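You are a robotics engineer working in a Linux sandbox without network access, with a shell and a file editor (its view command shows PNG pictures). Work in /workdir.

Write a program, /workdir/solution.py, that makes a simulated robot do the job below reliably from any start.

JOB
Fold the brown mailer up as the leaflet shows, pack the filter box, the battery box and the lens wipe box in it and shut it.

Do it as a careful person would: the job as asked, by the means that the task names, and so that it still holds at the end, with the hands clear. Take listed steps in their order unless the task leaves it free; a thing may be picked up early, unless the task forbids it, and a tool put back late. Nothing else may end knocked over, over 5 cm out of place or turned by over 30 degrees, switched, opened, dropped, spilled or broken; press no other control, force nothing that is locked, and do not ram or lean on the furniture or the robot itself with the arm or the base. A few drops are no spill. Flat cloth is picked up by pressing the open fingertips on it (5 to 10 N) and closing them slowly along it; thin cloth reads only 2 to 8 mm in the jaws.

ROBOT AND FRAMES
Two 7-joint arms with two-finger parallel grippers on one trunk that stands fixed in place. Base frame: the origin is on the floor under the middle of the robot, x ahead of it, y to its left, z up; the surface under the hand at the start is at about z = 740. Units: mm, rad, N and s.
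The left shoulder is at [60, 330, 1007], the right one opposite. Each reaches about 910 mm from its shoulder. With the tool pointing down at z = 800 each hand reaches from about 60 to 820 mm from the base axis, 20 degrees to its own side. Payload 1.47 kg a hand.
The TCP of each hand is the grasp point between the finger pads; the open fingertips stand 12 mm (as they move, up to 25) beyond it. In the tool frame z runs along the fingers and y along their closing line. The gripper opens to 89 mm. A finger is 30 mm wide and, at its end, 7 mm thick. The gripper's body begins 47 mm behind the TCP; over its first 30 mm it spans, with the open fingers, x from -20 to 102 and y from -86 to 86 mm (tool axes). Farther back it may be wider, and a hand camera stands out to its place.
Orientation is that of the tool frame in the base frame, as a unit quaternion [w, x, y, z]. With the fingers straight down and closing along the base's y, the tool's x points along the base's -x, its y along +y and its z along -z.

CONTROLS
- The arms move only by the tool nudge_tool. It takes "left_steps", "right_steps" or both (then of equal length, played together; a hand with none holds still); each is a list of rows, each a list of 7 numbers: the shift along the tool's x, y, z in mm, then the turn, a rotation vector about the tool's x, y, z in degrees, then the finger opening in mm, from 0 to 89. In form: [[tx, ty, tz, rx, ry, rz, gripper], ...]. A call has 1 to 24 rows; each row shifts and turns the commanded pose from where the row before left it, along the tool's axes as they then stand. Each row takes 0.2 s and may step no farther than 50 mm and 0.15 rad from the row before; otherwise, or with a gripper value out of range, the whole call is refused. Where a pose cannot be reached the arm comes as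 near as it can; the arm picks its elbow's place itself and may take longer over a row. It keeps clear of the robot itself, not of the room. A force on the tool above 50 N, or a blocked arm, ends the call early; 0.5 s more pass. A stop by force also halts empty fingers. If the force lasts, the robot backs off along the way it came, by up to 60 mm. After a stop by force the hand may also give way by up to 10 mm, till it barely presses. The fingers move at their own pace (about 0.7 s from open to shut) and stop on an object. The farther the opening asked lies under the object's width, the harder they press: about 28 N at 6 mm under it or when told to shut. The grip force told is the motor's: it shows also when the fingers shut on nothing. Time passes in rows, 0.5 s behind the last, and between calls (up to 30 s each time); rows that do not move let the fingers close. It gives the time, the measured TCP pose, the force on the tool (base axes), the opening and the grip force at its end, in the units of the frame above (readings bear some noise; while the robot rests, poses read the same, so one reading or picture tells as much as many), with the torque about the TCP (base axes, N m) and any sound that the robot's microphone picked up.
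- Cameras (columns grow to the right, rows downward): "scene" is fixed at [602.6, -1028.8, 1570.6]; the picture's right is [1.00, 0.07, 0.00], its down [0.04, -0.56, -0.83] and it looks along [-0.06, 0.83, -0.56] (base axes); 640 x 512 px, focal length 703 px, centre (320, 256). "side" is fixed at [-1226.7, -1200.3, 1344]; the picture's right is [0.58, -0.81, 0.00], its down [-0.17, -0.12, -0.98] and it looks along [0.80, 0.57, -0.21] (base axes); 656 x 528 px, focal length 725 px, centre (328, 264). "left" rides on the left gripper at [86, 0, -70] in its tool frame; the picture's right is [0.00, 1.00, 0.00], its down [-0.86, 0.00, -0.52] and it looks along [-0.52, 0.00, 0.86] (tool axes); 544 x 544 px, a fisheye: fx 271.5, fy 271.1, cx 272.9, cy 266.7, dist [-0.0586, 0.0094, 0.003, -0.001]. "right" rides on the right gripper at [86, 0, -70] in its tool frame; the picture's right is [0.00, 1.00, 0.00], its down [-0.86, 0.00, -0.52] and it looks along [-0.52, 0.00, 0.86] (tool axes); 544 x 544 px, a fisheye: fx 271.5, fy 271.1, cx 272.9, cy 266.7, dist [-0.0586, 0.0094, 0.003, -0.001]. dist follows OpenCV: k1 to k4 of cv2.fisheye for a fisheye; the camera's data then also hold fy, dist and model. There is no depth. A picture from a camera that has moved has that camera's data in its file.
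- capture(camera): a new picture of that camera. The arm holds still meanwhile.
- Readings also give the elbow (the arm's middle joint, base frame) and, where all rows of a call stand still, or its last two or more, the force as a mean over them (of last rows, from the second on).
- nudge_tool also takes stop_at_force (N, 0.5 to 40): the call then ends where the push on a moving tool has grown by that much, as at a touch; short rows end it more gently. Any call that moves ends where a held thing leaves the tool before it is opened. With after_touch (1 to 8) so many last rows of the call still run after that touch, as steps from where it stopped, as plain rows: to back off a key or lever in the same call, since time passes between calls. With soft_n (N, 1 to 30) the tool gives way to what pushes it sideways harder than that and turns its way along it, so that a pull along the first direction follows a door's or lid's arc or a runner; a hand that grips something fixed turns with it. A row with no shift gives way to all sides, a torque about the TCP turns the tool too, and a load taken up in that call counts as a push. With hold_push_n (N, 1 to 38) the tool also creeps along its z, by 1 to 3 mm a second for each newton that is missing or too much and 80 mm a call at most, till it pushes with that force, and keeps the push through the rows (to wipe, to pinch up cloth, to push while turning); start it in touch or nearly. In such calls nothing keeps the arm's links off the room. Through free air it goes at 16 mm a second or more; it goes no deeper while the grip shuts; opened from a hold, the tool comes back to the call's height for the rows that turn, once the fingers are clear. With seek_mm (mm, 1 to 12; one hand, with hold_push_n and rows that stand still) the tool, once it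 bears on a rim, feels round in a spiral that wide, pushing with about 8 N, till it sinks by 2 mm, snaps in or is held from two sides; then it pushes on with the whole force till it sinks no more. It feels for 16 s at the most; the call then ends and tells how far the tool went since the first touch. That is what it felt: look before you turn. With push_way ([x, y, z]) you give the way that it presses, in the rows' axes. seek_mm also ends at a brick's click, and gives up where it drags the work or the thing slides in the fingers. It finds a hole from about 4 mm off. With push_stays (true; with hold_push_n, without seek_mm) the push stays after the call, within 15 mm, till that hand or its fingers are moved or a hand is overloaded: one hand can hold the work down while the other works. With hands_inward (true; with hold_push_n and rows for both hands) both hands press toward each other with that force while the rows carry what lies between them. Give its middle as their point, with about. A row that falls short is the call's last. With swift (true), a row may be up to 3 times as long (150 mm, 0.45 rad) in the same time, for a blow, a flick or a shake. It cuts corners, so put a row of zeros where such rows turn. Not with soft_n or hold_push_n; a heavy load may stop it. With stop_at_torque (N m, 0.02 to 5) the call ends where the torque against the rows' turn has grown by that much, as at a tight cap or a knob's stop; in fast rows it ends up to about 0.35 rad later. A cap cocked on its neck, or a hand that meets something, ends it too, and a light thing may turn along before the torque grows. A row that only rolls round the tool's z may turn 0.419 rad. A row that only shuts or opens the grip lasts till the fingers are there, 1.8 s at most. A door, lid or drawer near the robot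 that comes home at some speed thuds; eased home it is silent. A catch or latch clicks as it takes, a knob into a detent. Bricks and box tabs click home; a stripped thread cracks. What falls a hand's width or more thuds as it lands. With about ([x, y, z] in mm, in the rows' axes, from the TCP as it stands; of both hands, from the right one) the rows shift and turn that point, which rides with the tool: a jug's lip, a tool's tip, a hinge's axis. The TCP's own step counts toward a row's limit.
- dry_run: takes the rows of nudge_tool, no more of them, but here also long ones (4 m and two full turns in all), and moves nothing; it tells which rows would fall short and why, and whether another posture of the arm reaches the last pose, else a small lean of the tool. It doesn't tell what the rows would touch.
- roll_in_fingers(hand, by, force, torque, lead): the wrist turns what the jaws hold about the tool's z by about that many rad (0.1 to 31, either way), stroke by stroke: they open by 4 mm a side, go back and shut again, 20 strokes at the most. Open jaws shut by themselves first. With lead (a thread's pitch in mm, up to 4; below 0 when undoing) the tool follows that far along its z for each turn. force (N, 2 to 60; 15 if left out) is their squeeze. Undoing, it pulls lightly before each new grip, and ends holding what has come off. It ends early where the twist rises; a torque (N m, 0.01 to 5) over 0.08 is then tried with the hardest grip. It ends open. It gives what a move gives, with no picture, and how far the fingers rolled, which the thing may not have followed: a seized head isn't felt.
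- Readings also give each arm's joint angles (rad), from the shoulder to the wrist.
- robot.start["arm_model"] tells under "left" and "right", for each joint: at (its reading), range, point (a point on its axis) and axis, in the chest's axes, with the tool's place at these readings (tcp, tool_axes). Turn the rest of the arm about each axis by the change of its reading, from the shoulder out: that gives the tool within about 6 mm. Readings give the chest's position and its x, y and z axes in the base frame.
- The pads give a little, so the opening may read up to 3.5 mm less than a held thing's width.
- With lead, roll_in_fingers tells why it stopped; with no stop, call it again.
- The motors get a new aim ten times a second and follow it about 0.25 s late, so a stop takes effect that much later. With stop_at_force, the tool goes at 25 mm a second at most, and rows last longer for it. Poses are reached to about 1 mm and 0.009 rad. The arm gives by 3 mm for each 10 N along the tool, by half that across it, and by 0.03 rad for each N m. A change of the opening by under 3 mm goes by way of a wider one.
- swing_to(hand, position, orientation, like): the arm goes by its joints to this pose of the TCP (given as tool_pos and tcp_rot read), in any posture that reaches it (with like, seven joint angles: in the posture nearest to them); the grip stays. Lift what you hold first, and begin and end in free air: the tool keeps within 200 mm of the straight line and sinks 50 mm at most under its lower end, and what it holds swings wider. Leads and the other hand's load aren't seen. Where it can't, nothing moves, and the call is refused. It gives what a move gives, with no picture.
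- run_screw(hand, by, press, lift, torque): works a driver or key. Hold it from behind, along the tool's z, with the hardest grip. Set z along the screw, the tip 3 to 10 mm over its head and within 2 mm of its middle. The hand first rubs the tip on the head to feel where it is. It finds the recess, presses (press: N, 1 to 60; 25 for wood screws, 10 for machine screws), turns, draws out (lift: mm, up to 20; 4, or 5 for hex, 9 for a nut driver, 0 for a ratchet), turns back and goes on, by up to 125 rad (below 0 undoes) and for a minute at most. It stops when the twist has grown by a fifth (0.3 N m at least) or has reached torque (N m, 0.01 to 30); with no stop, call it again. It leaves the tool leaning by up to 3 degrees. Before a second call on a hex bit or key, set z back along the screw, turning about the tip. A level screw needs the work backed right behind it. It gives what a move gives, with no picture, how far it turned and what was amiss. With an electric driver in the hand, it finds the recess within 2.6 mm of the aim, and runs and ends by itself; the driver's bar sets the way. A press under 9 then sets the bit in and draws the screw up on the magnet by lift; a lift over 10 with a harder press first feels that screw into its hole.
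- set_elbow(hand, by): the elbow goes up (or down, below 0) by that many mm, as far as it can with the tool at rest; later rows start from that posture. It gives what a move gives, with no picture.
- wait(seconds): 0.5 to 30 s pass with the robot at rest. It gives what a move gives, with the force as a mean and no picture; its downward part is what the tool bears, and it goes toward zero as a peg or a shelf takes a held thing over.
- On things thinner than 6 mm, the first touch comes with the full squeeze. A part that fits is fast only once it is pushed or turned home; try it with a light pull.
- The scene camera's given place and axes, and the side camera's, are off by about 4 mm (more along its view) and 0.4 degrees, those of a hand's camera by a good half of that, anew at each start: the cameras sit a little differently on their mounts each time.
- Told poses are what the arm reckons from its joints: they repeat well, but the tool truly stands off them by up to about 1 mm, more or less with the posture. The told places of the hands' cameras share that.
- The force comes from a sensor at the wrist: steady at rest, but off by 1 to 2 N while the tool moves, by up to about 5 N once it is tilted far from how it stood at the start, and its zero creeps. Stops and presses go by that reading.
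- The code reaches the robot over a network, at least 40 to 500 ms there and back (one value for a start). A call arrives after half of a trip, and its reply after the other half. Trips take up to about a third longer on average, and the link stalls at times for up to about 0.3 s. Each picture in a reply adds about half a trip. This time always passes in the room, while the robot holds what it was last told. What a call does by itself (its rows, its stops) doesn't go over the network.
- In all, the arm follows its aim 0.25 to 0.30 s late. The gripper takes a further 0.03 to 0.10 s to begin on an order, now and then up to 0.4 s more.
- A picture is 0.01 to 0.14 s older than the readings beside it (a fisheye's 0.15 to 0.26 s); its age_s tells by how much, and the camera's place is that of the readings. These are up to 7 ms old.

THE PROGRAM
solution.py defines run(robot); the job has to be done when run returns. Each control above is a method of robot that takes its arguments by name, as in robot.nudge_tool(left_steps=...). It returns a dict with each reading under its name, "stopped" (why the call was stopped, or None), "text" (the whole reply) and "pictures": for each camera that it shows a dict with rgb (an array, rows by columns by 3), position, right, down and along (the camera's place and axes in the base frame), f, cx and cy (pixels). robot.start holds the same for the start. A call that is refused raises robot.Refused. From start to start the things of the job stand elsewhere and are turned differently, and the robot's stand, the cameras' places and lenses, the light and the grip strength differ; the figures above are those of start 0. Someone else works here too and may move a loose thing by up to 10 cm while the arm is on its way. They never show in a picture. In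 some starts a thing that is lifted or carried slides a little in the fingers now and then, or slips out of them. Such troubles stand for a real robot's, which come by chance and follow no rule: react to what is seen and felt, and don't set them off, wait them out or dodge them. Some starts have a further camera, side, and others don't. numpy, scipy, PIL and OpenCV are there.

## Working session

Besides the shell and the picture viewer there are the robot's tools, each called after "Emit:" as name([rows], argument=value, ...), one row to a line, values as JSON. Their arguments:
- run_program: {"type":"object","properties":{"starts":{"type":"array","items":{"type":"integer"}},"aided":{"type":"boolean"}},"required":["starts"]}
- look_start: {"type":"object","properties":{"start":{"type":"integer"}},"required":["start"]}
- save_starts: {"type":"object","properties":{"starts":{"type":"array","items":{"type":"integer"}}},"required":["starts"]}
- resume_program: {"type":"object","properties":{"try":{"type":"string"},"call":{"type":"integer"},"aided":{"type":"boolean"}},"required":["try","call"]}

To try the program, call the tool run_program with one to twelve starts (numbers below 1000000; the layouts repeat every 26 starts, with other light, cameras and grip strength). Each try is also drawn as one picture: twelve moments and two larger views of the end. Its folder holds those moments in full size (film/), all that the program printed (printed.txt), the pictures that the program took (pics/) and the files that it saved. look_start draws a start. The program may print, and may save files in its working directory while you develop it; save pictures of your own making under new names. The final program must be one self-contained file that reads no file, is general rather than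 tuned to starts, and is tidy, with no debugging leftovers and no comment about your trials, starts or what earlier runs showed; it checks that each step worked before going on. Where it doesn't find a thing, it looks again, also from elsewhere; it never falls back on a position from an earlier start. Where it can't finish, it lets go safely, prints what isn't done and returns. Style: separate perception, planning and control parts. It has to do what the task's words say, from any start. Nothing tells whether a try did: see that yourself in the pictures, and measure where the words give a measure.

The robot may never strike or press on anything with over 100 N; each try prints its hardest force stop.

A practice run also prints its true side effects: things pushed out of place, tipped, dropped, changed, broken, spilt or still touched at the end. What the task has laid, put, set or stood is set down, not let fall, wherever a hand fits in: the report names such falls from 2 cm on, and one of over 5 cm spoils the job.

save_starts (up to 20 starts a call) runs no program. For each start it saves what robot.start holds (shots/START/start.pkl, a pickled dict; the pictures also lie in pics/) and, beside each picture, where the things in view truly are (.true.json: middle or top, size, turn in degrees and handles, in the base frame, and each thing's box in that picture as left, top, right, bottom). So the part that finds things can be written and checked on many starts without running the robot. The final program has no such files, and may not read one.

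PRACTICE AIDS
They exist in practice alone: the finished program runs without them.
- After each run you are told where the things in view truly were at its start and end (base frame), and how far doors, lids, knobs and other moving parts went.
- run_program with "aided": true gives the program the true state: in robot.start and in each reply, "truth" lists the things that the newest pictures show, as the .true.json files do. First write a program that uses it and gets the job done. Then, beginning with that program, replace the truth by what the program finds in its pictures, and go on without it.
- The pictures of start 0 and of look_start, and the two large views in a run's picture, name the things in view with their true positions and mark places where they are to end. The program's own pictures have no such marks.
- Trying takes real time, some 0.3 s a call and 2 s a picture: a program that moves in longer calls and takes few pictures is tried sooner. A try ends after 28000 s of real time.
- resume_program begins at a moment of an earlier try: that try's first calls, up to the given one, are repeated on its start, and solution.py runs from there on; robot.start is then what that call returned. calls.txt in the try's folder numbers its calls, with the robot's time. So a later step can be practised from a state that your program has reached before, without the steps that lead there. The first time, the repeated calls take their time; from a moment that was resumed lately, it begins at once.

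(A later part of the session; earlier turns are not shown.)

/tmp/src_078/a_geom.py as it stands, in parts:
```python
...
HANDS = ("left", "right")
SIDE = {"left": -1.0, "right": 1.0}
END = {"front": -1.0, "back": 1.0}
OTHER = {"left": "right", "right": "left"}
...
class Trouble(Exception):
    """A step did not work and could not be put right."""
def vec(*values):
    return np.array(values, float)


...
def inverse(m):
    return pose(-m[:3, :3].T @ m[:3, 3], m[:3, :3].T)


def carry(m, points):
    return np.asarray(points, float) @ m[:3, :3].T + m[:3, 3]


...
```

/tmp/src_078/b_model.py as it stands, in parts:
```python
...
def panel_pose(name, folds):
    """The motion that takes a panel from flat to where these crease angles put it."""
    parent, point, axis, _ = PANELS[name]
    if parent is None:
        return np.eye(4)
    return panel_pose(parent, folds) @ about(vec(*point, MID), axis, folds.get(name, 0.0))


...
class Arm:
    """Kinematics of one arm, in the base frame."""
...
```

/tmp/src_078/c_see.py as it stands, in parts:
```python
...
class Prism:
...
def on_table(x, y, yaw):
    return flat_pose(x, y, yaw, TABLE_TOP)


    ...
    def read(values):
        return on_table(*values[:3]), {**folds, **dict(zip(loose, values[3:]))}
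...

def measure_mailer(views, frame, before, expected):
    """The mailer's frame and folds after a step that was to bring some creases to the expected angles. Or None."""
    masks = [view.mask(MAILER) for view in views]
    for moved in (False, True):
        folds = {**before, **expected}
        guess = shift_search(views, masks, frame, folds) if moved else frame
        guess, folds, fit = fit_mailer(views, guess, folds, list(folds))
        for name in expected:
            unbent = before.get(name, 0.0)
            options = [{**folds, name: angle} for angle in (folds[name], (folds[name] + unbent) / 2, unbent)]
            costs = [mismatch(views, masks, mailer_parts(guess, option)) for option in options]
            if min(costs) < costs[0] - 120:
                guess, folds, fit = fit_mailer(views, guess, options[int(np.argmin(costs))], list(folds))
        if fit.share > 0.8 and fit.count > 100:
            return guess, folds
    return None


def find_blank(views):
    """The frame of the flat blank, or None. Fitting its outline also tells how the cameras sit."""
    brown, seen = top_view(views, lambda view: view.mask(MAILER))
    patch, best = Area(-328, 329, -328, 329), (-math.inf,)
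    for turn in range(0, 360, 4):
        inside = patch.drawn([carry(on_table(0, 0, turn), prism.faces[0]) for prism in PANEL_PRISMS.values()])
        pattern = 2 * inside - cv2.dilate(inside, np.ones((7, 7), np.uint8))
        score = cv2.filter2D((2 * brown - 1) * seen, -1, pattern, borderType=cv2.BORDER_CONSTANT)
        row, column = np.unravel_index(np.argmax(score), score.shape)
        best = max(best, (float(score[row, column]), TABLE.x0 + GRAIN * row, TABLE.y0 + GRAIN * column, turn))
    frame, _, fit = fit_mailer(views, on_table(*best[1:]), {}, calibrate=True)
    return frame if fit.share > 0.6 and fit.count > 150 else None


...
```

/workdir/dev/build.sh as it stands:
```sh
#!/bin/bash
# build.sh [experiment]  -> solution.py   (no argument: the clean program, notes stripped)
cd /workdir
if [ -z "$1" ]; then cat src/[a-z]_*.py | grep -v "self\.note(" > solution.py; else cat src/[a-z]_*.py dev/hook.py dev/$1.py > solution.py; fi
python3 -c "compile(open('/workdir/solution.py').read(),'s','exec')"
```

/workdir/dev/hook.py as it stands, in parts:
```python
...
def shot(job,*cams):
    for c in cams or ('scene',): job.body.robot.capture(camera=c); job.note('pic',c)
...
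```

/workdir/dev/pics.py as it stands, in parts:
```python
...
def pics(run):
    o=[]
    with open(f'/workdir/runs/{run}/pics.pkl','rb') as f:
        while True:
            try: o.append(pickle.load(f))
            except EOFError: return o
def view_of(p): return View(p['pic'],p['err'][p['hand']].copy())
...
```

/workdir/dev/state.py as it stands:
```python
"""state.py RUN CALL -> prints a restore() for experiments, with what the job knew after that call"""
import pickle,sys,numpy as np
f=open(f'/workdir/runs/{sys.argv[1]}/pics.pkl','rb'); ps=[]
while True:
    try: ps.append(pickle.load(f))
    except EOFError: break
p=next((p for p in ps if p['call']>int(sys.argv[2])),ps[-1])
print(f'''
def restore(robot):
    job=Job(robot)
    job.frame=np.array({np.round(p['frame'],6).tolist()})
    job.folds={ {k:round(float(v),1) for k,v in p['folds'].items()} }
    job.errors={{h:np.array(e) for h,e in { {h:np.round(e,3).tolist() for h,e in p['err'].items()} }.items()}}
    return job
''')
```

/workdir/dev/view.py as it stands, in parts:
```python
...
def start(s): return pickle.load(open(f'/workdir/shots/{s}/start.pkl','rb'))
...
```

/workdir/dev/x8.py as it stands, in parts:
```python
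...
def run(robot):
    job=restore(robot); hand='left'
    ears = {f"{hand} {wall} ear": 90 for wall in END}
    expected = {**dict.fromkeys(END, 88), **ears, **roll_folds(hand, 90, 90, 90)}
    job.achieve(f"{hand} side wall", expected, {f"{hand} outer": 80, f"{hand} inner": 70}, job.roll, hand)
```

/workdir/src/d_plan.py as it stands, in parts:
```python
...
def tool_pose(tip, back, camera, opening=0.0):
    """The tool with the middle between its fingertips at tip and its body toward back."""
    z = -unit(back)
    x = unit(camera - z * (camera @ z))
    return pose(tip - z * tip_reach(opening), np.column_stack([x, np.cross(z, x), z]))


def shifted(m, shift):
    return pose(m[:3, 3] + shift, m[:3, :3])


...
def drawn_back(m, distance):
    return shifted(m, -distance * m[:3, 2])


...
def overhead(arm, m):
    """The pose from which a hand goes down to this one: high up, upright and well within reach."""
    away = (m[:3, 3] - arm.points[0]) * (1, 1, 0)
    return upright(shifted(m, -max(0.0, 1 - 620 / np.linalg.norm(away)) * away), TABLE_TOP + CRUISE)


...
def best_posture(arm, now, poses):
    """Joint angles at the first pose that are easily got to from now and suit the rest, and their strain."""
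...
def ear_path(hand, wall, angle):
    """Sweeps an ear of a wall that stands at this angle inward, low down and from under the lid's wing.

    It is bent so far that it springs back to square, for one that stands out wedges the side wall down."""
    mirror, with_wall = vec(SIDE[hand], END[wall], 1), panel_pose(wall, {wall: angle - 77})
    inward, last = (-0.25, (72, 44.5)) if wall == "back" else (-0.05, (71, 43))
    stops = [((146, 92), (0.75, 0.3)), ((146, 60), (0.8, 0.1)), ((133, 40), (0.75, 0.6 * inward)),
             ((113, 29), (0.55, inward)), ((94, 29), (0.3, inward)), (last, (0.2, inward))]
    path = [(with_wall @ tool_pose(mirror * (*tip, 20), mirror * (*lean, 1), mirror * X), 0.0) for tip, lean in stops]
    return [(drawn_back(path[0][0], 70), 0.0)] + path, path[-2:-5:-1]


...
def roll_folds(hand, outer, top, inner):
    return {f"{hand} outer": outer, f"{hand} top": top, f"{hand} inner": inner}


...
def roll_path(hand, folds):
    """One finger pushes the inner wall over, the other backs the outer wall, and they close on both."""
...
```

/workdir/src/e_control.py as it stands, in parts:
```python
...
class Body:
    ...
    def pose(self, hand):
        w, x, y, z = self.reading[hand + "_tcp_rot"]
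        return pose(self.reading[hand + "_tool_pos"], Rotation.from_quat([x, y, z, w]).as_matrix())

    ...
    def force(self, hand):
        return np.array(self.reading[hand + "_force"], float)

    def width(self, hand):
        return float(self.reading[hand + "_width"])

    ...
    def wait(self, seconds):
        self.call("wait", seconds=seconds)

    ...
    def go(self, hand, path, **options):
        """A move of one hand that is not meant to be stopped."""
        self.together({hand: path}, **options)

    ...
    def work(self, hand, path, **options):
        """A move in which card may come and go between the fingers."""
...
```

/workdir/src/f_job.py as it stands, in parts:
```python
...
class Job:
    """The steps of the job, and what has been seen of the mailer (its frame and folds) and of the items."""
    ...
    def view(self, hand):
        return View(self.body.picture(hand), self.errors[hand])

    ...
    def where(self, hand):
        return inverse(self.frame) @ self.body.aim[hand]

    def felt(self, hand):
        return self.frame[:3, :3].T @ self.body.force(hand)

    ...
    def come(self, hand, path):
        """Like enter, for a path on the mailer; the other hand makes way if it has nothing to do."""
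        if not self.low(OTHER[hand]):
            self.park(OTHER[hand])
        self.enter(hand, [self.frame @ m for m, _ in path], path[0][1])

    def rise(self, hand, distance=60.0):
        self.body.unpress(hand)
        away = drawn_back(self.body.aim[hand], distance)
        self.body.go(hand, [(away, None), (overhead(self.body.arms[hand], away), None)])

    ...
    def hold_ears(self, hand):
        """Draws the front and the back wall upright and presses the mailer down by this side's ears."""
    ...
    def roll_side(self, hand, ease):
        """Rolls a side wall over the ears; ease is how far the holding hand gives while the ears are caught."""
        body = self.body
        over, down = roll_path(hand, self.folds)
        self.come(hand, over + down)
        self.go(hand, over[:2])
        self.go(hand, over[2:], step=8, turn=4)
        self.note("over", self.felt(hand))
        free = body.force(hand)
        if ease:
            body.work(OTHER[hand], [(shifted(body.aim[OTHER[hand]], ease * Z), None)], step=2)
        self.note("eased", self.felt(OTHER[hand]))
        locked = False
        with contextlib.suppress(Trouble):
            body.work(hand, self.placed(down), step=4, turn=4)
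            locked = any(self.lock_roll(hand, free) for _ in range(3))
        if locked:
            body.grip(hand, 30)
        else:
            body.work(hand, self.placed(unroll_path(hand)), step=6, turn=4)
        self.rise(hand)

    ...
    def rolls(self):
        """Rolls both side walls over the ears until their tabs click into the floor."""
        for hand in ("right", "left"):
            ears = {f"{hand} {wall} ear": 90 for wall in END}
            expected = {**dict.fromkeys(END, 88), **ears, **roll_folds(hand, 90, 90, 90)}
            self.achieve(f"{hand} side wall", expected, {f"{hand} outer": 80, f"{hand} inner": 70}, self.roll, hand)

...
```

```bash
cd /workdir && python3 dev/state.py 083_start133 226 > dev/x9.py && cat >> dev/x9.py <<'E'
def run(robot):
    job=restore(robot); hand='right'
    job.hold_ears('left'); shot(job,'left','scene')
    over, down = roll_path(hand, job.folds)
    job.come(hand, over + down); job.note('came',job.felt('left'),job.where('left')[:3,3])
    for k in range(2):
        job.go(hand, over[k:k+1]); job.note('pre',k,job.felt('left'),job.where('left')[:3,3],job.felt(hand))
    for k in range(2,len(over)):
        job.go(hand, over[k:k+1], step=8, turn=4); job.note('ov',k,job.felt('left'),carry(inverse(job.frame),job.body.pose('left')[:3,3]),job.felt(hand))
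E
dev/build.sh x9
```

```text
(no output)
```

Emit:
resume_program(try="083_start133", call=226, aided=true)

```text
start 133: the program ran to its end; ended at 692 s after 21 calls; force stops 0; side effects: spares box left back ear is still touched; spares box right side is still touched; spares box right inner is still touched; spares box left front ear is still touched; picture: runs/084_start133/film.png
truly, at the start (base frame, mm): brown mailer middle [553.0, -239.0, 741.0], turned -105.0 degrees; filter box middle [466.0, 208.0, 748.0], turned -120.0 degrees; brown mailer inside top [557.0, -240.0, 743.0], turned -105.0 degrees; battery box middle [433.0, -475.0, 751.0], turned -110.0 degrees; lens wipe box middle [618.0, -503.0, 749.0], turned 74.0 degrees; brown mailer right front ear middle [433.0, -334.0, 741.0], turned to -0.0 degrees (shut 90.0, open 0.0); brown mailer right wall top middle [510.0, -398.0, 741.0], turned to 0.0 degrees (shut 90.0, open 0.0); brown mailer right inner wall middle [502.0, -432.0, 741.0], turned to 0.0 degrees (shut 90.0, open 0.0); brown mailer right outer wall middle [519.0, -365.0, 741.0], turned to 0.0 degrees (shut 90.0, open 0.0); brown mailer left front ear middle [496.0, -97.0, 741.0], turned to -0.0 degrees (shut 90.0, open 0.0); brown mailer front wall middle [464.0, -215.0, 741.0], turned to 0.0 degrees (shut 90.0, open 0.0); brown mailer left inner wall middle [605.0, -47.0, 741.0], turned to 0.0 degrees (shut 90.0, open 0.0); brown mailer right back ear middle [610.0, -381.0, 741.0], turned to 0.0 degrees (shut 90.0, open 0.0); brown mailer left wall top middle [596.0, -80.0, 741.0], turned to 0.0 degrees (shut 90.0, open 0.0); brown mailer left outer wall middle [587.0, -114.0, 741.0], turned to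 0.0 degrees (shut 90.0, open 0.0); brown mailer back wall middle [643.0, -263.0, 741.0], turned to -0.0 degrees (shut 90.0, open 0.0)
truly, at the end (base frame, mm): brown mailer middle [466.0, -106.0, 741.0], turned -89.0 degrees; filter box middle [464.0, 277.0, 748.0], turned -50.0 degrees; brown mailer inside top [470.0, -106.0, 743.0], turned -89.0 degrees; battery box middle [433.0, -528.0, 751.0], turned -130.0 degrees; lens wipe box middle [618.0, -503.0, 749.0], turned 74.0 degrees; brown mailer right wall top middle [468.0, -203.0, 808.0], turned to 11.0 degrees (shut 90.0, open 0.0); brown mailer right inner wall middle [467.0, -178.0, 793.0], turned to 115.5 degrees (shut 90.0, open 0.0); brown mailer right outer wall middle [468.0, -204.0, 773.0], turned to 90.4 degrees (shut 90.0, open 0.0); brown mailer left front ear middle [432.0, -11.0, 771.0], turned to 88.9 degrees (shut 90.0, open 0.0); brown mailer left outer wall middle [464.0, 16.0, 762.0], turned to 40.9 degrees (shut 90.0, open 0.0); brown mailer left back ear middle [498.0, -10.0, 771.0], turned to 88.6 degrees (shut 90.0, open 0.0); brown mailer left wall top middle [464.0, 43.0, 785.0], turned to 1.4 degrees (shut 90.0, open 0.0); brown mailer right front ear middle [435.0, -201.0, 771.0], turned to 91.2 degrees (shut 90.0, open 0.0); brown mailer right back ear middle [501.0, -200.0, 771.0], turned to 89.9 degrees (shut 90.0, open 0.0); brown mailer left inner wall middle [464.0, 56.0, 816.0], turned to 27.0 degrees (shut 90.0, open 0.0); brown mailer right lid wing middle [529.0, -215.0, 865.0], turned to -3.0 degrees (shut 90.0, open 0.0)
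truly, parts that move: brown mailer right front ear turns from 90 (shut) to 0 (open) degrees: -0 at the start, -0.7 to 157.3 on the way, 91.2 at the end; brown mailer right wall top turns from 90 (shut) to 0 (open) degrees: 0 at the start, -2.2 to 13.2 on the way, 11 at the end; brown mailer right inner wall turns from 90 (shut) to 0 (open) degrees: 0 at the start, 0 to 115.5 on the way, 115.5 at the end; brown mailer right outer wall turns from 90 (shut) to 0 (open) degrees: 0 at the start, 0 to 90.4 on the way, 90.4 at the end; brown mailer left front ear turns from 90 (shut) to 0 (open) degrees: -0 at the start, -2.1 to 154.6 on the way, 88.9 at the end; brown mailer front wall turns from 90 (shut) to 0 (open) degrees: 0 at the start, 0 to 136 on the way, 92.2 at the end; brown mailer left inner wall turns from 90 (shut) to 0 (open) degrees: 0 at the start, 0 to 55.1 on the way, 27 at the end; brown mailer right back ear turns from 90 (shut) to 0 (open) degrees: 0 at the start, -0.8 to 154.7 on the way, 89.9 at the end
```

```bash
cd /workdir && cat runs/084_start133/log.txt | cut -c1-220; ls runs/084_start133/pics
```

```text
655.9 #1 enter left 0.1 | Lbe=88 Lfe=89 Lin=27 Lout=43 Ltop=1 Rin=26 Rtop=2 bat=433,-528,751_y-130 f=71 fil=464,277,748_y-50 len=618,-503,749_y74 ~=466,-106,741_y-89
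663.7 #4 square 27.3 [-0.  -0.1  4.7] | Lfe=90 Rfe=91 b=82 f=91
665.1 #5 touched [-97.2  -1.6  78.3] [ 0.2 -0.2  3.2] | Lbe=89 b=83 f=90
668.0 #7 held [-98.6  -3.7  74.3] [ 0.3 -1.1 11.2] | Lbe=87 Lfe=89 b=88 f=92
668.0 #8 pic left |
668.0 #9 pic scene |
668.0 #9 enter right 1.0 |
674.8 #10 came [-0.9  0.  12. ] [-98.6  -3.7  74.3] | Lbe=88 Lout=41 b=92
676.6 #11 pre 0 [ 0.1 -0.2 11.1] [-98.6  -3.7  74.3] [-0.1 -0.2  0. ] | lid=-1
677.7 #12 pre 1 [-0.1 -0.2 10.9] [-98.6  -3.7  74.3] [-0.1 -0.1  0.3] |
679.7 #13 ov 2 [ 0.8 -0.3 10.9] [-98.1  -2.7  68.2] [ 0.2 -0.2  0.5] | Rout=46 ~=466,-106,742_y-89
681.3 #14 ov 3 [ 1.2  0.2 10.7] [-98.1  -2.7  68. ] [ 0.3 -0.3  0.1] | Rbe=89 Rin=29 Rout=59 Rtop=3
683.4 #15 ov 4 [-1.1 -0.2 12.2] [-98.7  -2.6  66.2] [1.4 0.2 0.7] | Rin=37 Rout=85 Rtop=6 Rw=-4 ~=466,-106,743_y-89_t1
685.2 #16 ov 5 [ 0.8  1.  10.4] [-97.9  -2.8  66.2] [1.7 0.7 1.5] | Lbe=89 Rbe=90 Rin=48 Rout=90 Rtop=10 ~=466,-106,741_y-89
686.5 #17 ov 6 [ 0.2  0.6 12.4] [-98.   -2.6  65.9] [0.6 0.1 2.9] | Rin=68 Rtop=13 Rw=-3
688.1 #18 ov 7 [ 0.3 -0.  12.2] [-98.   -2.8  65.8] [0.8 0.2 2.7] | Rin=83
689.0 #19 ov 8 [ 0.5 -0.1 12.2] [-98.   -3.   65.7] [0.4 1.2 3.9] | Rin=93
690.6 #20 ov 9 [ 0.5  0.2 12.1] [-98.   -2.9  65.6] [-0.1  0.   3.5] | Rin=106
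692.1 #21 ov 10 [ 0.5  0.3 12.1] [-98.   -2.9  65.6] [-0.2 -0.6  1.2] | Rin=115 Rtop=11
273_right.json
273_right.png
281_left.json
281_left.png
282_scene.json
282_scene.png
```

```bash
cd /workdir && python3 -c "
import cv2,numpy as np,glob
a=cv2.imread('runs/084_start133/pics/281_left.png'); b=cv2.imread('runs/084_start133/pics/282_scene.png')
a=cv2.resize(a[180:440,130:410],None,fx=2.4,fy=2.4,interpolation=cv2.INTER_CUBIC)
print(b.shape)
b=cv2.resize(b[130:390,130:410],None,fx=2.4,fy=2.4,interpolation=cv2.INTER_CUBIC)
cv2.imwrite('pics/a.png',np.hstack([a,b]))"
```

```text
(512, 640, 3)
```

View /workdir/pics/a.png

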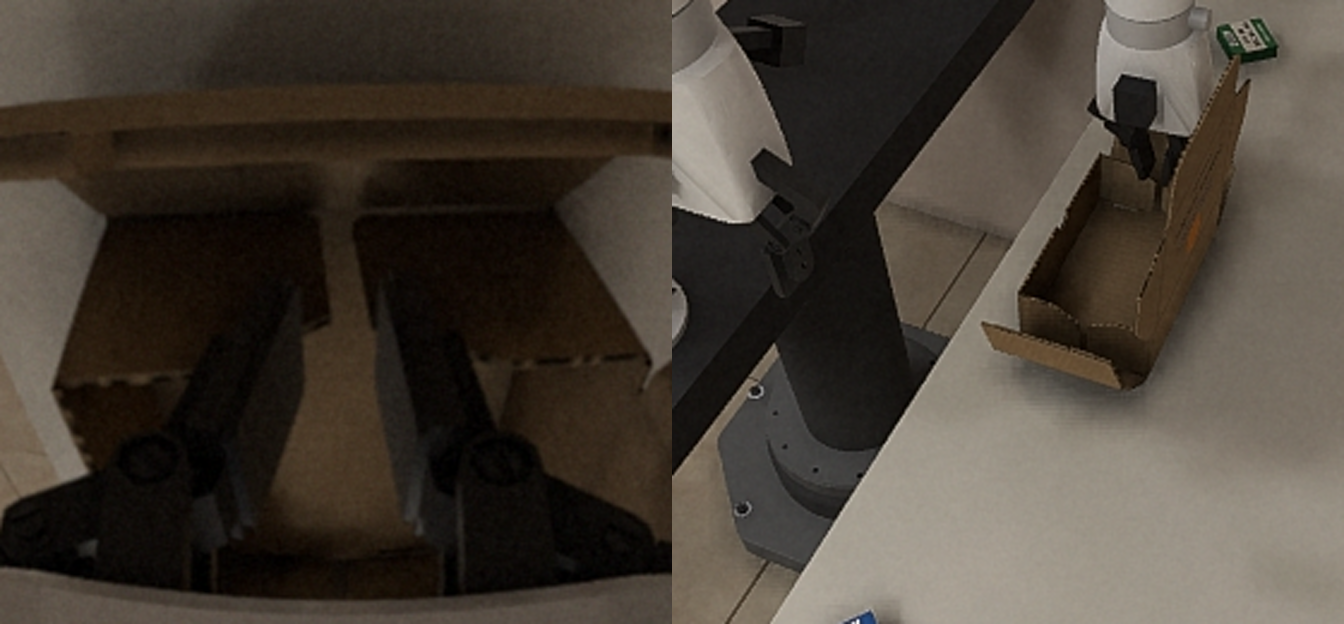

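```bash
cd /workdir && python3 dev/state.py 083_start133 226 > dev/x9.py && cat >> dev/x9.py <<'E'
def run(robot):
    job=restore(robot); b=job.body
    def n(t): job.note(t,job.felt('left'),carry(inverse(job.frame),b.pose('left')[:3,3]),b.width('left'),b.reading['left_finger_force'])
    for k in range(3):
        job.hold_ears('left'); n('h')
        for s in (1,2,4,8,15):
            b.wait(s); n('w')
        if k==0: shot(job,'left')
        job.rise('left')
E
dev/build.sh x9
```

```text
(no output)
```

Emit:
resume_program(try="083_start133", call=226, aided=true)

```text
start 133: the program ran to its end; ended at 802 s after 41 calls; force stops 0; side effects: none; picture: runs/085_start133/film.png
truly, at the start (base frame, mm): brown mailer middle [553.0, -239.0, 741.0], turned -105.0 degrees; filter box middle [466.0, 208.0, 748.0], turned -120.0 degrees; brown mailer inside top [557.0, -240.0, 743.0], turned -105.0 degrees; battery box middle [433.0, -475.0, 751.0], turned -110.0 degrees; lens wipe box middle [618.0, -503.0, 749.0], turned 74.0 degrees; brown mailer right front ear middle [433.0, -334.0, 741.0], turned to -0.0 degrees (shut 90.0, open 0.0); brown mailer right wall top middle [510.0, -398.0, 741.0], turned to 0.0 degrees (shut 90.0, open 0.0); brown mailer right inner wall middle [502.0, -432.0, 741.0], turned to 0.0 degrees (shut 90.0, open 0.0); brown mailer right outer wall middle [519.0, -365.0, 741.0], turned to 0.0 degrees (shut 90.0, open 0.0); brown mailer left front ear middle [496.0, -97.0, 741.0], turned to -0.0 degrees (shut 90.0, open 0.0); brown mailer front wall middle [464.0, -215.0, 741.0], turned to 0.0 degrees (shut 90.0, open 0.0); brown mailer left inner wall middle [605.0, -47.0, 741.0], turned to 0.0 degrees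 (shut 90.0, open 0.0); brown mailer right back ear middle [610.0, -381.0, 741.0], turned to 0.0 degrees (shut 90.0, open 0.0); brown mailer left wall top middle [596.0, -80.0, 741.0], turned to 0.0 degrees (shut 90.0, open 0.0); brown mailer left outer wall middle [587.0, -114.0, 741.0], turned to 0.0 degrees (shut 90.0, open 0.0); brown mailer back wall middle [643.0, -263.0, 741.0], turned to -0.0 degrees (shut 90.0, open 0.0)
truly, at the end (base frame, mm): brown mailer middle [467.0, -106.0, 741.0], turned -89.0 degrees; filter box middle [464.0, 277.0, 748.0], turned -50.0 degrees; brown mailer inside top [471.0, -106.0, 743.0], turned -89.0 degrees; battery box middle [433.0, -528.0, 751.0], turned -130.0 degrees; lens wipe box middle [618.0, -503.0, 749.0], turned 74.0 degrees; brown mailer tuck flap middle [580.0, -104.0, 946.0], turned to -0.0 degrees (shut 90.0, open 0.0); brown mailer left lid wing middle [556.0, 6.0, 862.0], turned to 0.0 degrees (shut 90.0, open 0.0); brown mailer lid middle [558.0, -104.0, 861.0], turned to -1.3 degrees (shut 90.0, open 0.0); brown mailer left inner wall middle [464.0, 57.0, 815.0], turned to 26.9 degrees (shut 90.0, open 0.0); brown mailer left wall top middle [464.0, 43.0, 784.0], turned to 1.2 degrees (shut 90.0, open 0.0); brown mailer left front ear middle [425.0, -10.0, 776.0], turned to 86.9 degrees (shut 90.0, open 0.0); brown mailer left back ear middle [507.0, -9.0, 777.0], turned to 87.4 degrees (shut 90.0, open 0.0); brown mailer left outer wall middle [465.0, 17.0, 762.0], turned to 40.1 degrees (shut 90.0, open 0.0); brown mailer right lid wing middle [560.0, -215.0, 862.0], turned to 0.4 degrees (shut 90.0, open 0.0); brown mailer front wall middle [400.0, -107.0, 772.0], turned to 80.0 degrees (shut 90.0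, open 0.0); brown mailer back wall middle [535.0, -105.0, 772.0], turned to 76.7 degrees (shut 90.0, open 0.0)
truly, parts that move: brown mailer right front ear turns from 90 (shut) to 0 (open) degrees: -0 at the start, -0 to 91.2 on the way, 91.1 at the end; brown mailer right wall top turns from 90 (shut) to 0 (open) degrees: 0 at the start, 0 to 2.2 on the way, 2.2 at the end; brown mailer right inner wall turns from 90 (shut) to 0 (open) degrees: 0 at the start, 0 to 25.7 on the way, 25.6 at the end; brown mailer right outer wall turns from 90 (shut) to 0 (open) degrees: 0 at the start, 0 to 44.2 on the way, 44.2 at the end; brown mailer left front ear turns from 90 (shut) to 0 (open) degrees: -0 at the start, -0 to 90.4 on the way, 86.9 at the end; brown mailer front wall turns from 90 (shut) to 0 (open) degrees: 0 at the start, 0 to 92.2 on the way, 80 at the end; brown mailer left inner wall turns from 90 (shut) to 0 (open) degrees: 0 at the start, 0 to 27 on the way, 26.9 at the end; brown mailer right back ear turns from 90 (shut) to 0 (open) degrees: 0 at the start, 0 to 0 on the way, 0 at the end
```

```bash
cd /workdir && cat runs/085_start133/log.txt | cut -c1-220; ls runs/085_start133/pics
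```

```text
655.9 #1 enter left 0.1 | Lbe=88 Lfe=89 Lin=27 Lout=43 Ltop=1 Rin=26 Rtop=2 bat=433,-528,751_y-130 f=71 fil=464,277,748_y-50 len=618,-503,749_y74 ~=466,-106,741_y-89
663.1 #4 square 26.0 [ 0.5 -0.4  4.5] | Lbe=89 Lfe=90 Rfe=91 b=83 f=89
664.7 #5 touched [-96.4  -0.5  77.2] [0.5 0.1 3.1] | b=85 f=90
667.7 #7 held [-97.6  -2.5  72.3] [-0.1 -1.3 11.3] | Lbe=88 Lfe=88 b=90 f=92
667.7 #7 h [-0.1 -1.3 11.3] [-97.6  -2.5  72.3] 27.3 0.2 |
669.4 #8 w [-0.7 -0.8 11.4] [-97.6  -2.4  70.6] 27.6 0.4 | Lout=42 b=91
672.1 #9 w [-0.3 -1.  11.2] [-97.5  -2.5  70.5] 27.6 0.5 |
676.8 #10 w [-0.2 -1.5 11.1] [-97.2  -2.1  69.9] 27.6 0.1 | Lfe=89 b=92 lid=-1
685.5 #11 w [-0.5 -1.  11.6] [-97.1  -2.2  69.5] 27.9 0.4 |
701.2 #12 w [-0.  -0.4 11. ] [-96.9  -2.1  69.4] 27.9 0.0 |
701.2 #13 pic left |
705.0 #15 enter left 0.1 | Lfe=88 b=77 f=80
711.8 #18 square 27.9 [ 0.9 -0.2  4.5] | Lfe=89 b=83 f=91
713.2 #19 touched [-97.1  -2.5  76.7] [-0.1 -0.1  3.1] | Lfe=88 b=85 f=90
716.1 #21 held [-97.8  -4.7  71.7] [ 0.4 -1.3  9.8] | Lbe=87 b=90 f=92
716.1 #21 h [ 0.4 -1.3  9.8] [-97.8  -4.7  71.7] 29.1 0.0 |
717.8 #22 w [ 0.1 -0.3 11.2] [-97.6  -3.6  69.8] 30.1 0.2 | Lbe=88 Lout=41 b=91
720.5 #23 w [ 0.3 -0.4 11. ] [-97.5  -3.8  69.6] 30.1 0.7 |
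725.2 #24 w [ 1.2 -0.  11.1] [-97.5  -3.4  68.6] 30.1 0.5 | b=92 ~=466,-106,742_y-89
733.9 #25 w [ 1.2 -0.2 11.1] [-97.6  -3.4  68.5] 30.1 1.1 |
749.6 #26 w [ 0.9  0.2 10.6] [-97.7  -3.4  68.3] 30.1 0.4 |
753.2 #28 enter left 0.1 | Lfe=87 b=77 f=80 ~=466,-106,741_y-89
760.6 #31 square 26.4 [ 0.7 -0.1  4.2] | Lbe=89 Lfe=89 b=85 f=92
762.0 #32 touched [-97.3  -1.1  77.9] [-0.  -0.2  3.4] | Lfe=88 f=90
764.9 #34 held [-98.3  -3.2  73.8] [ 0.8 -1.1 10.9] | Lbe=88 Lout=40 b=90 f=92 ~=466,-106,742_y-89
764.9 #34 h [ 0.8 -1.1 10.9] [-98.3  -3.2  73.8] 27.6 0.1 |
766.6 #35 w [ 0.9 -1.2  9.9] [-98.7  -3.4  72.4] 27.9 0.0 | b=91
769.3 #36 w [ 1.3 -0.1 10.5] [-98.7  -2.6  71.6] 27.9 0.0 | b=92
774.0 #37 w [ 1.  -0.5 10.4] [-98.6  -2.9  71.4] 28.5 0.1 | ~=467,-106,742_y-89
782.7 #38 w [ 0.1 -0.9 12.3] [-98.2  -2.3  70.4] 28.5 0.4 | ~=467,-106,741_y-89
798.4 #39 w [ 0.3 -0.5 11.9] [-98.2  -2.1  70.3] 28.5 0.0 |
274_right.json
274_right.png
288_left.json
288_left.png
```

```bash
cd /workdir && for s in 134 141; do grep -n -B6 -A3 "TROUBLE" runs/083_start$s/log.txt | head -24 | cut -c1-200; done; cat > /tmp/e1.py <<'E'
exec(open('/workdir/dev/view.py').read())
def path(hand,wall,angle,share):
    mirror, with_wall = vec(SIDE[hand], END[wall], 1), panel_pose(wall, {wall: angle - 77})
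    turn=panel_pose(wall, {wall: share*(angle - 77)})[:3,:3]
    inward, last = (-0.25, (72, 44.5)) if wall == "back" else (-0.05, (71, 43))
    stops = [((146, 92), (0.75, 0.3)), ((146, 60), (0.8, 0.1)), ((133, 40), (0.75, 0.6 * inward)),
             ((113, 29), (0.55, inward)), ((94, 29), (0.3, inward)), (last, (0.2, inward))]
    p=[tool_pose(carry(with_wall,mirror*(*tip,20)),turn@(mirror*(*lean,1)),mirror*X) for tip,lean in stops]
    return [drawn_back(p[0],70)]+p
for s in (4,11):
  S=start(s); A={h:Arm(S,h) for h in HANDS}
  for x,y in((545,-25),(560,-25),(560,-5),(575,-25),(560,-110)):
    M=on_table(x,y,-87)
    for h in HANDS:
      o=[]
      for ang,share in((77,1),(68,1),(68,0)):
        P=[M@m for m in path(h,'back',ang,share)]
        o.append(best_posture(A[h],A[h].zero,[overhead(A[h],P[0])]+P)[1])
      print(s,x,y,h,np.round(o,1))
E
time python3 /tmp/e1.py
```

```text
53-385.4 #136 enter left 0.3 |
54-395.9 #139 touched [ 0.9  0.  -0.5] | ~=546,-8,741_y-83
55-399.0 #141 held [ 0.5 -0.1 -1. ] [-3.9  3.7 25.2] |
56-399.0 #141 enter right 0.3 |
57-411.2 #144 ear [0.3 0.7 0.2] | Rfe=156 f=72
58-422.3 #147 enter right 11.0 | Rfe=91
59:   !! TROUBLE the right arm does not reach its work
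60-435.2 #153 look | ~=545,-7,741_y-83
61-      seen [545.4  -7.5 -82.5] f=72 Rfe=87 b=71 Rbe=20 lid=-0 Lfe=93 Lbe=92
62-441.4 #154 enter left 0.3 |
63-452.0 #157 touched [-0.4  0.7 -0.4] | Rout=0 ~=546,-7,741_y-83
64-455.1 #159 held [-1.   0.4 -1.1] [-2.3  1.9 24. ] |
65-455.1 #159 enter right 0.3 |
66-466.7 #162 ear [0.7 0.1 0.5] | Rfe=158 f=70
67-476.9 #165 enter right 13.6 | Rfe=94
68:   !! TROUBLE the right arm does not reach its work
69-490.1 #171 look |
70-      seen [545.7  -7.5 -82.5] f=71 Rfe=95 b=71 Rbe=20 lid=-0 Lfe=98 Lbe=95
71-496.3 #172 enter left 0.3 |
72-506.6 #175 touched [ 0.8  0.7 -0.3] |
73-509.7 #177 held [ 0.4  0.3 -1. ] [-1.8  2.4 24. ] |
74-509.7 #177 enter right 0.4 |
75-521.3 #180 ear [0.7 0.7 0.1] | Rfe=159
76-531.6 #183 enter right 11.6 | Rfe=95
53-401.9 #137 enter left 0.3 | b=68
54-413.7 #140 touched [-0.3  1.6 -0.1] |
55-416.9 #142 held [-0.7  1.5 -1.2] [-4.5  3.1 24.5] |
56-416.9 #142 enter right 0.3 |
57-428.7 #145 ear [ 0.2  0.3 -0.3] | Rfe=156 f=73 ~=556,-38,741_y-88
58-439.4 #148 enter right 9.2 | Rfe=90
59:   !! TROUBLE the right arm does not reach its work
60-452.5 #154 look | ~=555,-37,741_y-88
61-      seen [555.5 -38.1 -88.4] f=73 Rfe=89 b=68 Rbe=15 lid=-0 Lfe=90 Lbe=91
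62-458.9 #155 enter left 0.3 |
63-469.7 #158 touched [-0.3  0.6 -0.3] |
64-472.9 #160 held [-0.5  0.6 -1.2] [-4.2  1.3 23.8] |
65-472.9 #160 enter right 0.4 |
66-485.0 #163 ear [ 0.2  0.4 -0.3] | Rfe=156 f=71
67-495.5 #166 enter right 8.2 | Rfe=93
68:   !! TROUBLE the right arm does not reach its work
69-508.6 #172 look | ~=554,-37,741_y-88
70-      seen [555.  -37.5 -88.4] f=72 Rfe=89 b=68 Rbe=15 lid=0 Lfe=90 Lbe=94
71-515.1 #173 enter left 0.3 |
72-525.9 #176 touched [ 0.9  0.7 -0.3] |
73-529.1 #178 held [ 0.3  0.2 -1.2] [-4.1  1.  23.9] |
74-529.1 #178 enter right 0.5 |
75-541.1 #181 ear [0.2 0.5 0. ] | Rfe=156
76-551.0 #184 enter right 8.8 | Rfe=93
4 545 -25 left [1.4 1.7 1.4]
4 545 -25 right [1.6 6.4 1.6]
4 560 -25 left [1.7 1.7 1.6]
4 560 -25 right [ 1.6 19.2  1.6]
4 560 -5 left [1.5 1.8 1.6]
4 560 -5 right [ 1.6 18.   1.6]
4 575 -25 left [1.6 3.5 1.6]
4 575 -25 right [ 2.3 40.1  2.6]
4 560 -110 left [1.7 1.9 1.7]
4 560 -110 right [ 1.9 37.6  2. ]
11 545 -25 left [1.4 1.7 1.4]
11 545 -25 right [1.6 7.3 1.7]
11 560 -25 left [1.7 1.7 1.6]
11 560 -25 right [ 1.7 20.2  1.7]
11 560 -5 left [1.5 1.8 1.6]
11 560 -5 right [ 1.7 18.5  1.7]
11 575 -25 left [1.6 3.5 1.6]
11 575 -25 right [ 2.4 38.6  2.7]
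11 560 -110 left [1.7 1.9 1.7]
11 560 -110 right [ 1.9 38.1  2.1]
real	0m20.817s
user	0m20.892s
sys	0m0.052s
```

```bash
cd /workdir && cat /tmp/p.py; cp -r src /tmp/src_083 && python3 - <<'E'
import re
def patch(f,a,b):
    s=open(f).read(); assert s.count(a)==1,(f,a,s.count(a)); open(f,'w').write(s.replace(a,b))
patch('src/d_plan.py','''    It is bent so far that it springs back to square, for one that stands out wedges the side wall down."""
    mirror, with_wall = vec(SIDE[hand], END[wall], 1), panel_pose(wall, {wall: angle - 77})
''','''    It is bent so far that it springs back to square, for one that stands out wedges the side wall down.
    The tool leans with the wall, but not out over the back wall, where the arm's reach ends."""
    mirror, with_wall = vec(SIDE[hand], END[wall], 1), panel_pose(wall, {wall: angle - 77})
    leaning = with_wall[:3, :3] if wall == "front" or angle > 77 else np.eye(3)
''')
patch('src/d_plan.py','''    path = [(with_wall @ tool_pose(mirror * (*tip, 20), mirror * (*lean, 1), mirror * X), 0.0) for tip, lean in stops]
''','''    path = [(tool_pose(carry(with_wall, mirror * (*tip, 20)), leaning @ (mirror * (*lean, 1)), mirror * X), 0.0)
            for tip, lean in stops]
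''')
patch('src/c_see.py','''        for name in expected:
            unbent = before.get(name, 0.0)
            options = [{**folds, name: angle} for angle in (folds[name], (folds[name] + unbent) / 2, unbent)]
''','''        for names in [list(expected)] + [[name] for name in expected]:
            options = [{**folds, **{name: done * folds[name] + (1 - done) * before.get(name, 0.0) for name in names}}
                       for done in (1.0, 0.5, 0.0)]
''')
E
cat > /tmp/m1.py <<'E'
import sys,re,glob,time
exec(open('/workdir/dev/pics.py').read())
new=measure_mailer
g=dict(globals()); src=open('/tmp/src_083/c_see.py').read(); exec(src[src.index('def measure_mailer'):src.index('def find_blank')],g); old=g['measure_mailer']
def true_folds(truth):
    return {t['name'][13:].replace(' wall top',' top').replace(' wall','').replace('lid wing','wing').replace(' flap',''):t['now'] for t in truth if 'now' in t}
for run in sys.argv[1:]:
    P=pics(run)
    for a,b in zip(P,P[1:]):
        if b['call']==a['call']+1 and a['hand']=='left' and b['hand']=='right' and 'right outer' in a['folds'] and 'left outer' in a['folds']:
            f=a['folds']; hand='right' if f['right outer']<80 else 'left' if f['left outer']<80 else None
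            if hand is None: break
            ears = {f"{hand} {wall} ear": 90 for wall in END}
            ex={**dict.fromkeys(END, 88), **ears, **roll_folds(hand, 90, 90, 90)}
            T={**true_folds(a['truth']),**true_folds(b['truth'])}; V=[view_of(a),view_of(b)]
            names=list(roll_folds(hand,0,0,0))+['front','back']
            o=[]
            for fn in (old,new):
                r=fn(V,a['frame'],f,ex); o.append([round(r[1][n]) for n in names] if r else None)
            print(run,a['call'],hand,'true',[round(T.get(n,-99)) for n in names],'old',o[0],'new',o[1],flush=True)
E
time python3 /tmp/m1.py 083_start133 083_start135 083_start136
```

```text
def patch(path, pairs):
    s=open(path).read()
    for a,b in pairs:
        assert s.count(a)==1,(path,a,s.count(a))
        s=s.replace(a,b)
    open(path,'w').write(s)
def between(path,a,b,new):
    s=open(path).read(); assert s.count(a)==1 and s.count(b)==1,(a,b,s.count(a),s.count(b))
    i,j=s.index(a),s.index(b); assert i<j
    open(path,'w').write(s[:i]+new+s[j:])
083_start133 293 right true [40, 1, 24, 75, -99] old [38, 91, 92, 75, 73] new [41, -14, 38, 75, 73]
083_start133 365 right true [-99, 0, 23, -99, -99] old [30, 86, 86, 81, 77] new [30, 91, 92, 81, 77]
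083_start133 437 right true [-99, 0, 22, 80, -99] old [29, 86, 86, 81, 77] new [29, 86, 86, 81, 77]
083_start135 256 right true [90, 90, 90, -99, -99] old [89, 90, 90, 90, 90] new [89, 90, 90, 90, 90]
083_start135 295 left true [90, 88, 91, -99, -99] old [89, 91, 90, 89, 89] new [89, 91, 90, 89, 89]
083_start136 272 right true [90, 93, 87, -99, -99] old [88, 90, 90, 90, 89] new [88, 90, 90, 90, 89]
083_start136 320 left true [90, 92, 87, -99, -99] old [89, 90, 90, 88, 89] new [89, 90, 90, 88, 89]
real	0m13.511s
user	0m13.412s
sys	0m0.322s
```

```bash
cd /workdir && python3 - <<'E'
exec(open('/tmp/p.py').read())
patch('src/f_job.py',[('''        self.go(hand, over[:2])
        self.go(hand, over[2:], step=8, turn=4)
''','''        self.go(hand, over[:2])
        for stretch in (over[2:4], over[4:]):
            if body.force(OTHER[hand])[2] < 5:
                raise Trouble("the mailer is no longer held down")
            self.go(hand, stretch, step=8, turn=4)
''')])
E
python3 dev/state.py 083_start133 226 > dev/x9.py && cat >> dev/x9.py <<'E'
_go=Job.go; _n=[0]
def _go2(self,hand,path,**o):
    if hand=='right' and o.get('step')==8 and o.get('turn')==4 and len(path)==2 and not _n[0]:
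        _n[0]=1; b=self.body; b.work('left',[(shifted(b.aim['left'],25*Z),None)],step=5)
    _go(self,hand,path,**o)
Job.go=_go2
def run(robot):
    job=restore(robot)
    job.rolls()
E
dev/build.sh x9
```

```text
(no output)
```

Emit:
resume_program(try="083_start133", call=226, aided=true)

```text
start 133: the program ran to its end; ended at 876 s after 102 calls; force stops 0; side effects: none; picture: runs/086_start133/film.png
truly, at the start (base frame, mm): brown mailer middle [553.0, -239.0, 741.0], turned -105.0 degrees; filter box middle [466.0, 208.0, 748.0], turned -120.0 degrees; brown mailer inside top [557.0, -240.0, 743.0], turned -105.0 degrees; battery box middle [433.0, -475.0, 751.0], turned -110.0 degrees; lens wipe box middle [618.0, -503.0, 749.0], turned 74.0 degrees; brown mailer right front ear middle [433.0, -334.0, 741.0], turned to -0.0 degrees (shut 90.0, open 0.0); brown mailer right wall top middle [510.0, -398.0, 741.0], turned to 0.0 degrees (shut 90.0, open 0.0); brown mailer right inner wall middle [502.0, -432.0, 741.0], turned to 0.0 degrees (shut 90.0, open 0.0); brown mailer right outer wall middle [519.0, -365.0, 741.0], turned to 0.0 degrees (shut 90.0, open 0.0); brown mailer left front ear middle [496.0, -97.0, 741.0], turned to -0.0 degrees (shut 90.0, open 0.0); brown mailer front wall middle [464.0, -215.0, 741.0], turned to 0.0 degrees (shut 90.0, open 0.0); brown mailer left inner wall middle [605.0, -47.0, 741.0], turned to 0.0 degrees (shut 90.0, open 0.0); brown mailer right back ear middle [610.0, -381.0, 741.0], turned to 0.0 degrees (shut 90.0, open 0.0); brown mailer left wall top middle [596.0, -80.0, 741.0], turned to 0.0 degrees (shut 90.0, open 0.0); brown mailer left outer wall middle [587.0, -114.0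, 741.0], turned to 0.0 degrees (shut 90.0, open 0.0); brown mailer back wall middle [643.0, -263.0, 741.0], turned to -0.0 degrees (shut 90.0, open 0.0)
truly, at the end (base frame, mm): brown mailer middle [466.0, -89.0, 741.0], turned -89.0 degrees; filter box middle [464.0, 277.0, 748.0], turned -50.0 degrees; brown mailer inside top [470.0, -89.0, 743.0], turned -89.0 degrees; battery box middle [433.0, -528.0, 751.0], turned -130.0 degrees; lens wipe box middle [618.0, -503.0, 749.0], turned 74.0 degrees; brown mailer tuck flap middle [533.0, -89.0, 952.0], turned to -0.0 degrees (shut 90.0, open 0.0); brown mailer left lid wing middle [529.0, 22.0, 865.0], turned to 0.1 degrees (shut 90.0, open 0.0); brown mailer right lid wing middle [531.0, -199.0, 865.0], turned to 0.4 degrees (shut 90.0, open 0.0); brown mailer left wall top middle [465.0, 6.0, 805.0], turned to 88.8 degrees (shut 90.0, open 0.0); brown mailer right wall top middle [467.0, -185.0, 805.0], turned to 88.7 degrees (shut 90.0, open 0.0); brown mailer lid middle [530.0, -89.0, 864.0], turned to -1.3 degrees (shut 90.0, open 0.0); brown mailer right front ear middle [433.0, -185.0, 772.0], turned to 89.5 degrees (shut 90.0, open 0.0); brown mailer left front ear middle [431.0, 5.0, 772.0], turned to 89.5 degrees (shut 90.0, open 0.0); brown mailer left outer wall middle [465.0, 9.0, 773.0], turned to 89.6 degrees (shut 90.0, open 0.0); brown mailer right outer wall middle [467.0, -188.0, 773.0], turned to 89.6 degrees (shut 90.0, open 0.0); brown mailer right inner wall middle [467.0, -181.0, 774.0], turned to 90.7 degrees (shut 90.0, open 0.0)
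truly, parts that move: brown mailer right front ear turns from 90 (shut) to 0 (open) degrees: -0 at the start, -0 to 91.2 on the way, 89.5 at the end; brown mailer right wall top turns from 90 (shut) to 0 (open) degrees: 0 at the start, 0 to 90.1 on the way, 88.7 at the end; brown mailer right inner wall turns from 90 (shut) to 0 (open) degrees: 0 at the start, 0 to 139.4 on the way, 90.7 at the end; brown mailer right outer wall turns from 90 (shut) to 0 (open) degrees: 0 at the start, 0 to 90.5 on the way, 89.6 at the end; brown mailer left front ear turns from 90 (shut) to 0 (open) degrees: -0 at the start, -0 to 90.4 on the way, 89.5 at the end; brown mailer front wall turns from 90 (shut) to 0 (open) degrees: 0 at the start, 0 to 92.2 on the way, 89.8 at the end; brown mailer left inner wall turns from 90 (shut) to 0 (open) degrees: 0 at the start, 0 to 140.3 on the way, 90.6 at the end; brown mailer right back ear turns from 90 (shut) to 0 (open) degrees: 0 at the start, 0 to 90.1 on the way, 89.5 at the end
Trying again: the mailer is no longer held down.
```

```bash
cd /workdir && grep -v " load " runs/086_start133/log.txt | cut -c1-220
```

```text
655.9 #1 enter left 0.1 | Lbe=88 Lfe=89 Lin=27 Lout=43 Ltop=1 Rin=26 Rtop=2 bat=433,-528,751_y-130 f=71 fil=464,277,748_y-50 len=618,-503,749_y74 ~=466,-106,741_y-89
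668.3 #4 square 26.7 [ 0.5 -0.3  4.7] | Lbe=89 Lfe=90 Rfe=91 b=82 f=91
669.7 #5 touched [-96.9  -0.9  78.9] [ 0.7 -0.3  3.5] |
672.6 #7 held [-98.1  -3.5  74.4] [ 0.1 -1.4 10.8] | Lbe=88 Lfe=89 b=88 f=92
672.6 #7 enter right 1.0 |
   !! TROUBLE the mailer is no longer held down
699.9 #20 look | Lfe=85 f=80 lid=-1 ~=467,-88,741_y-90
      seen [466.2 -87.1 -89.6] f=80 Rfe=92 b=75 Rbe=92 lid=-0 Lfe=94 Lbe=94 Rout=44 Rtop=5 Rin=23 Lout=43 Ltop=3 Lin=24
707.0 #21 enter left 0.0 | Lbe=86 Lout=42
715.0 #24 square 23.9 [-0.1 -0.5  5.3] | Lfe=86 Lout=41 b=84 f=90
716.4 #25 touched [-97.5  -2.7  77.8] [ 0.5 -0.3  3.5] | Lbe=87 Lfe=88 Lout=40 b=85 ~=466,-88,741_y-90
719.4 #27 held [-97.7  -3.8  74. ] [ 0.8 -0.8 10.2] | Lbe=86 b=89 f=92 ~=466,-88,742_y-90
719.4 #27 enter right 1.1 |
735.0 #31 over [-1.1  0.1  2.2] | Lbe=87 Lout=38 Rbe=90 Rin=118 Rout=90 Rtop=12 ~=467,-88,741_y-90
736.5 #32 eased [1.5 0.4 4.8] | Lbe=86 Lfe=86 Rin=119 Rout=89 Rtop=11
   >> stopped in row 2 (right hand): the held thing left the tool; the commanded pose is now the measured one
748.3 #40 pinch 9.3 [ 0.4 -0.8  3.4] | Lbe=85 Lfe=85 Rfe=90 Rin=124 Rout=91 Rtop=56 ~=467,-88,741_y-89
751.0 #41 soft 9.3 [ 1.8 -0.   2.4] [95.4 -0.4 53.2] | Lout=37 Rin=121 Rout=90 Rtop=58 ~=467,-88,742_y-90
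   >> heard: click, click
767.4 #51 pressed 2 [-2.2 -3.4 41.9] | Rin=91 Rtop=90 ~=467,-88,741_y-89
784.9 #61 look | Rtop=89 ~=466,-88,741_y-89
      seen [466.2 -86.8 -89. ] f=90 Rfe=90 b=89 Rbe=90 lid=-1 Lfe=94 Lbe=95 Rout=89 Rtop=90 Rin=90 Lout=39 Ltop=3 Lin=23
791.6 #62 enter right 0.8 | f=90
801.5 #65 touched [ 0.7 -0.7 -0. ] |
804.8 #67 held [ 1.2 -0.7 -0.7] [ 0.7  0.5 25.6] |
804.8 #67 enter left 0.7 |
818.0 #71 over [ 0.8 -0.1  1.9] | Lbe=90 Lfe=90 Lin=118 Lout=90 Ltop=11
818.0 #71 eased [-0.9  1.2 23.2] |
   >> stopped in row 2 (left hand): the held thing left the tool; the commanded pose is now the measured one
828.7 #79 pinch 9.3 [4.8 1.6 1.2] | Lin=122 Lout=91 Ltop=57
831.4 #80 soft 9.3 [1.2 0.5 2.5] [-93.7   0.4  53.6] | Lin=121 Lout=90 Ltop=59
   >> heard: click, click
849.7 #92 pressed 2 [-0.5 -0.8 40.2] | Lin=91 Ltop=90 ~=466,-89,741_y-89
875.4 #102 look | Ltop=89
      seen [466.  -88.3 -89.2] f=89 Rfe=90 b=89 Rbe=90 lid=-1 Lfe=90 Lbe=90 Rout=88 Rtop=90 Rin=90 Lout=89 Ltop=90 Lin=90
```

```bash
cd /workdir
dev/build.sh x0
```

```text
(no output)
```

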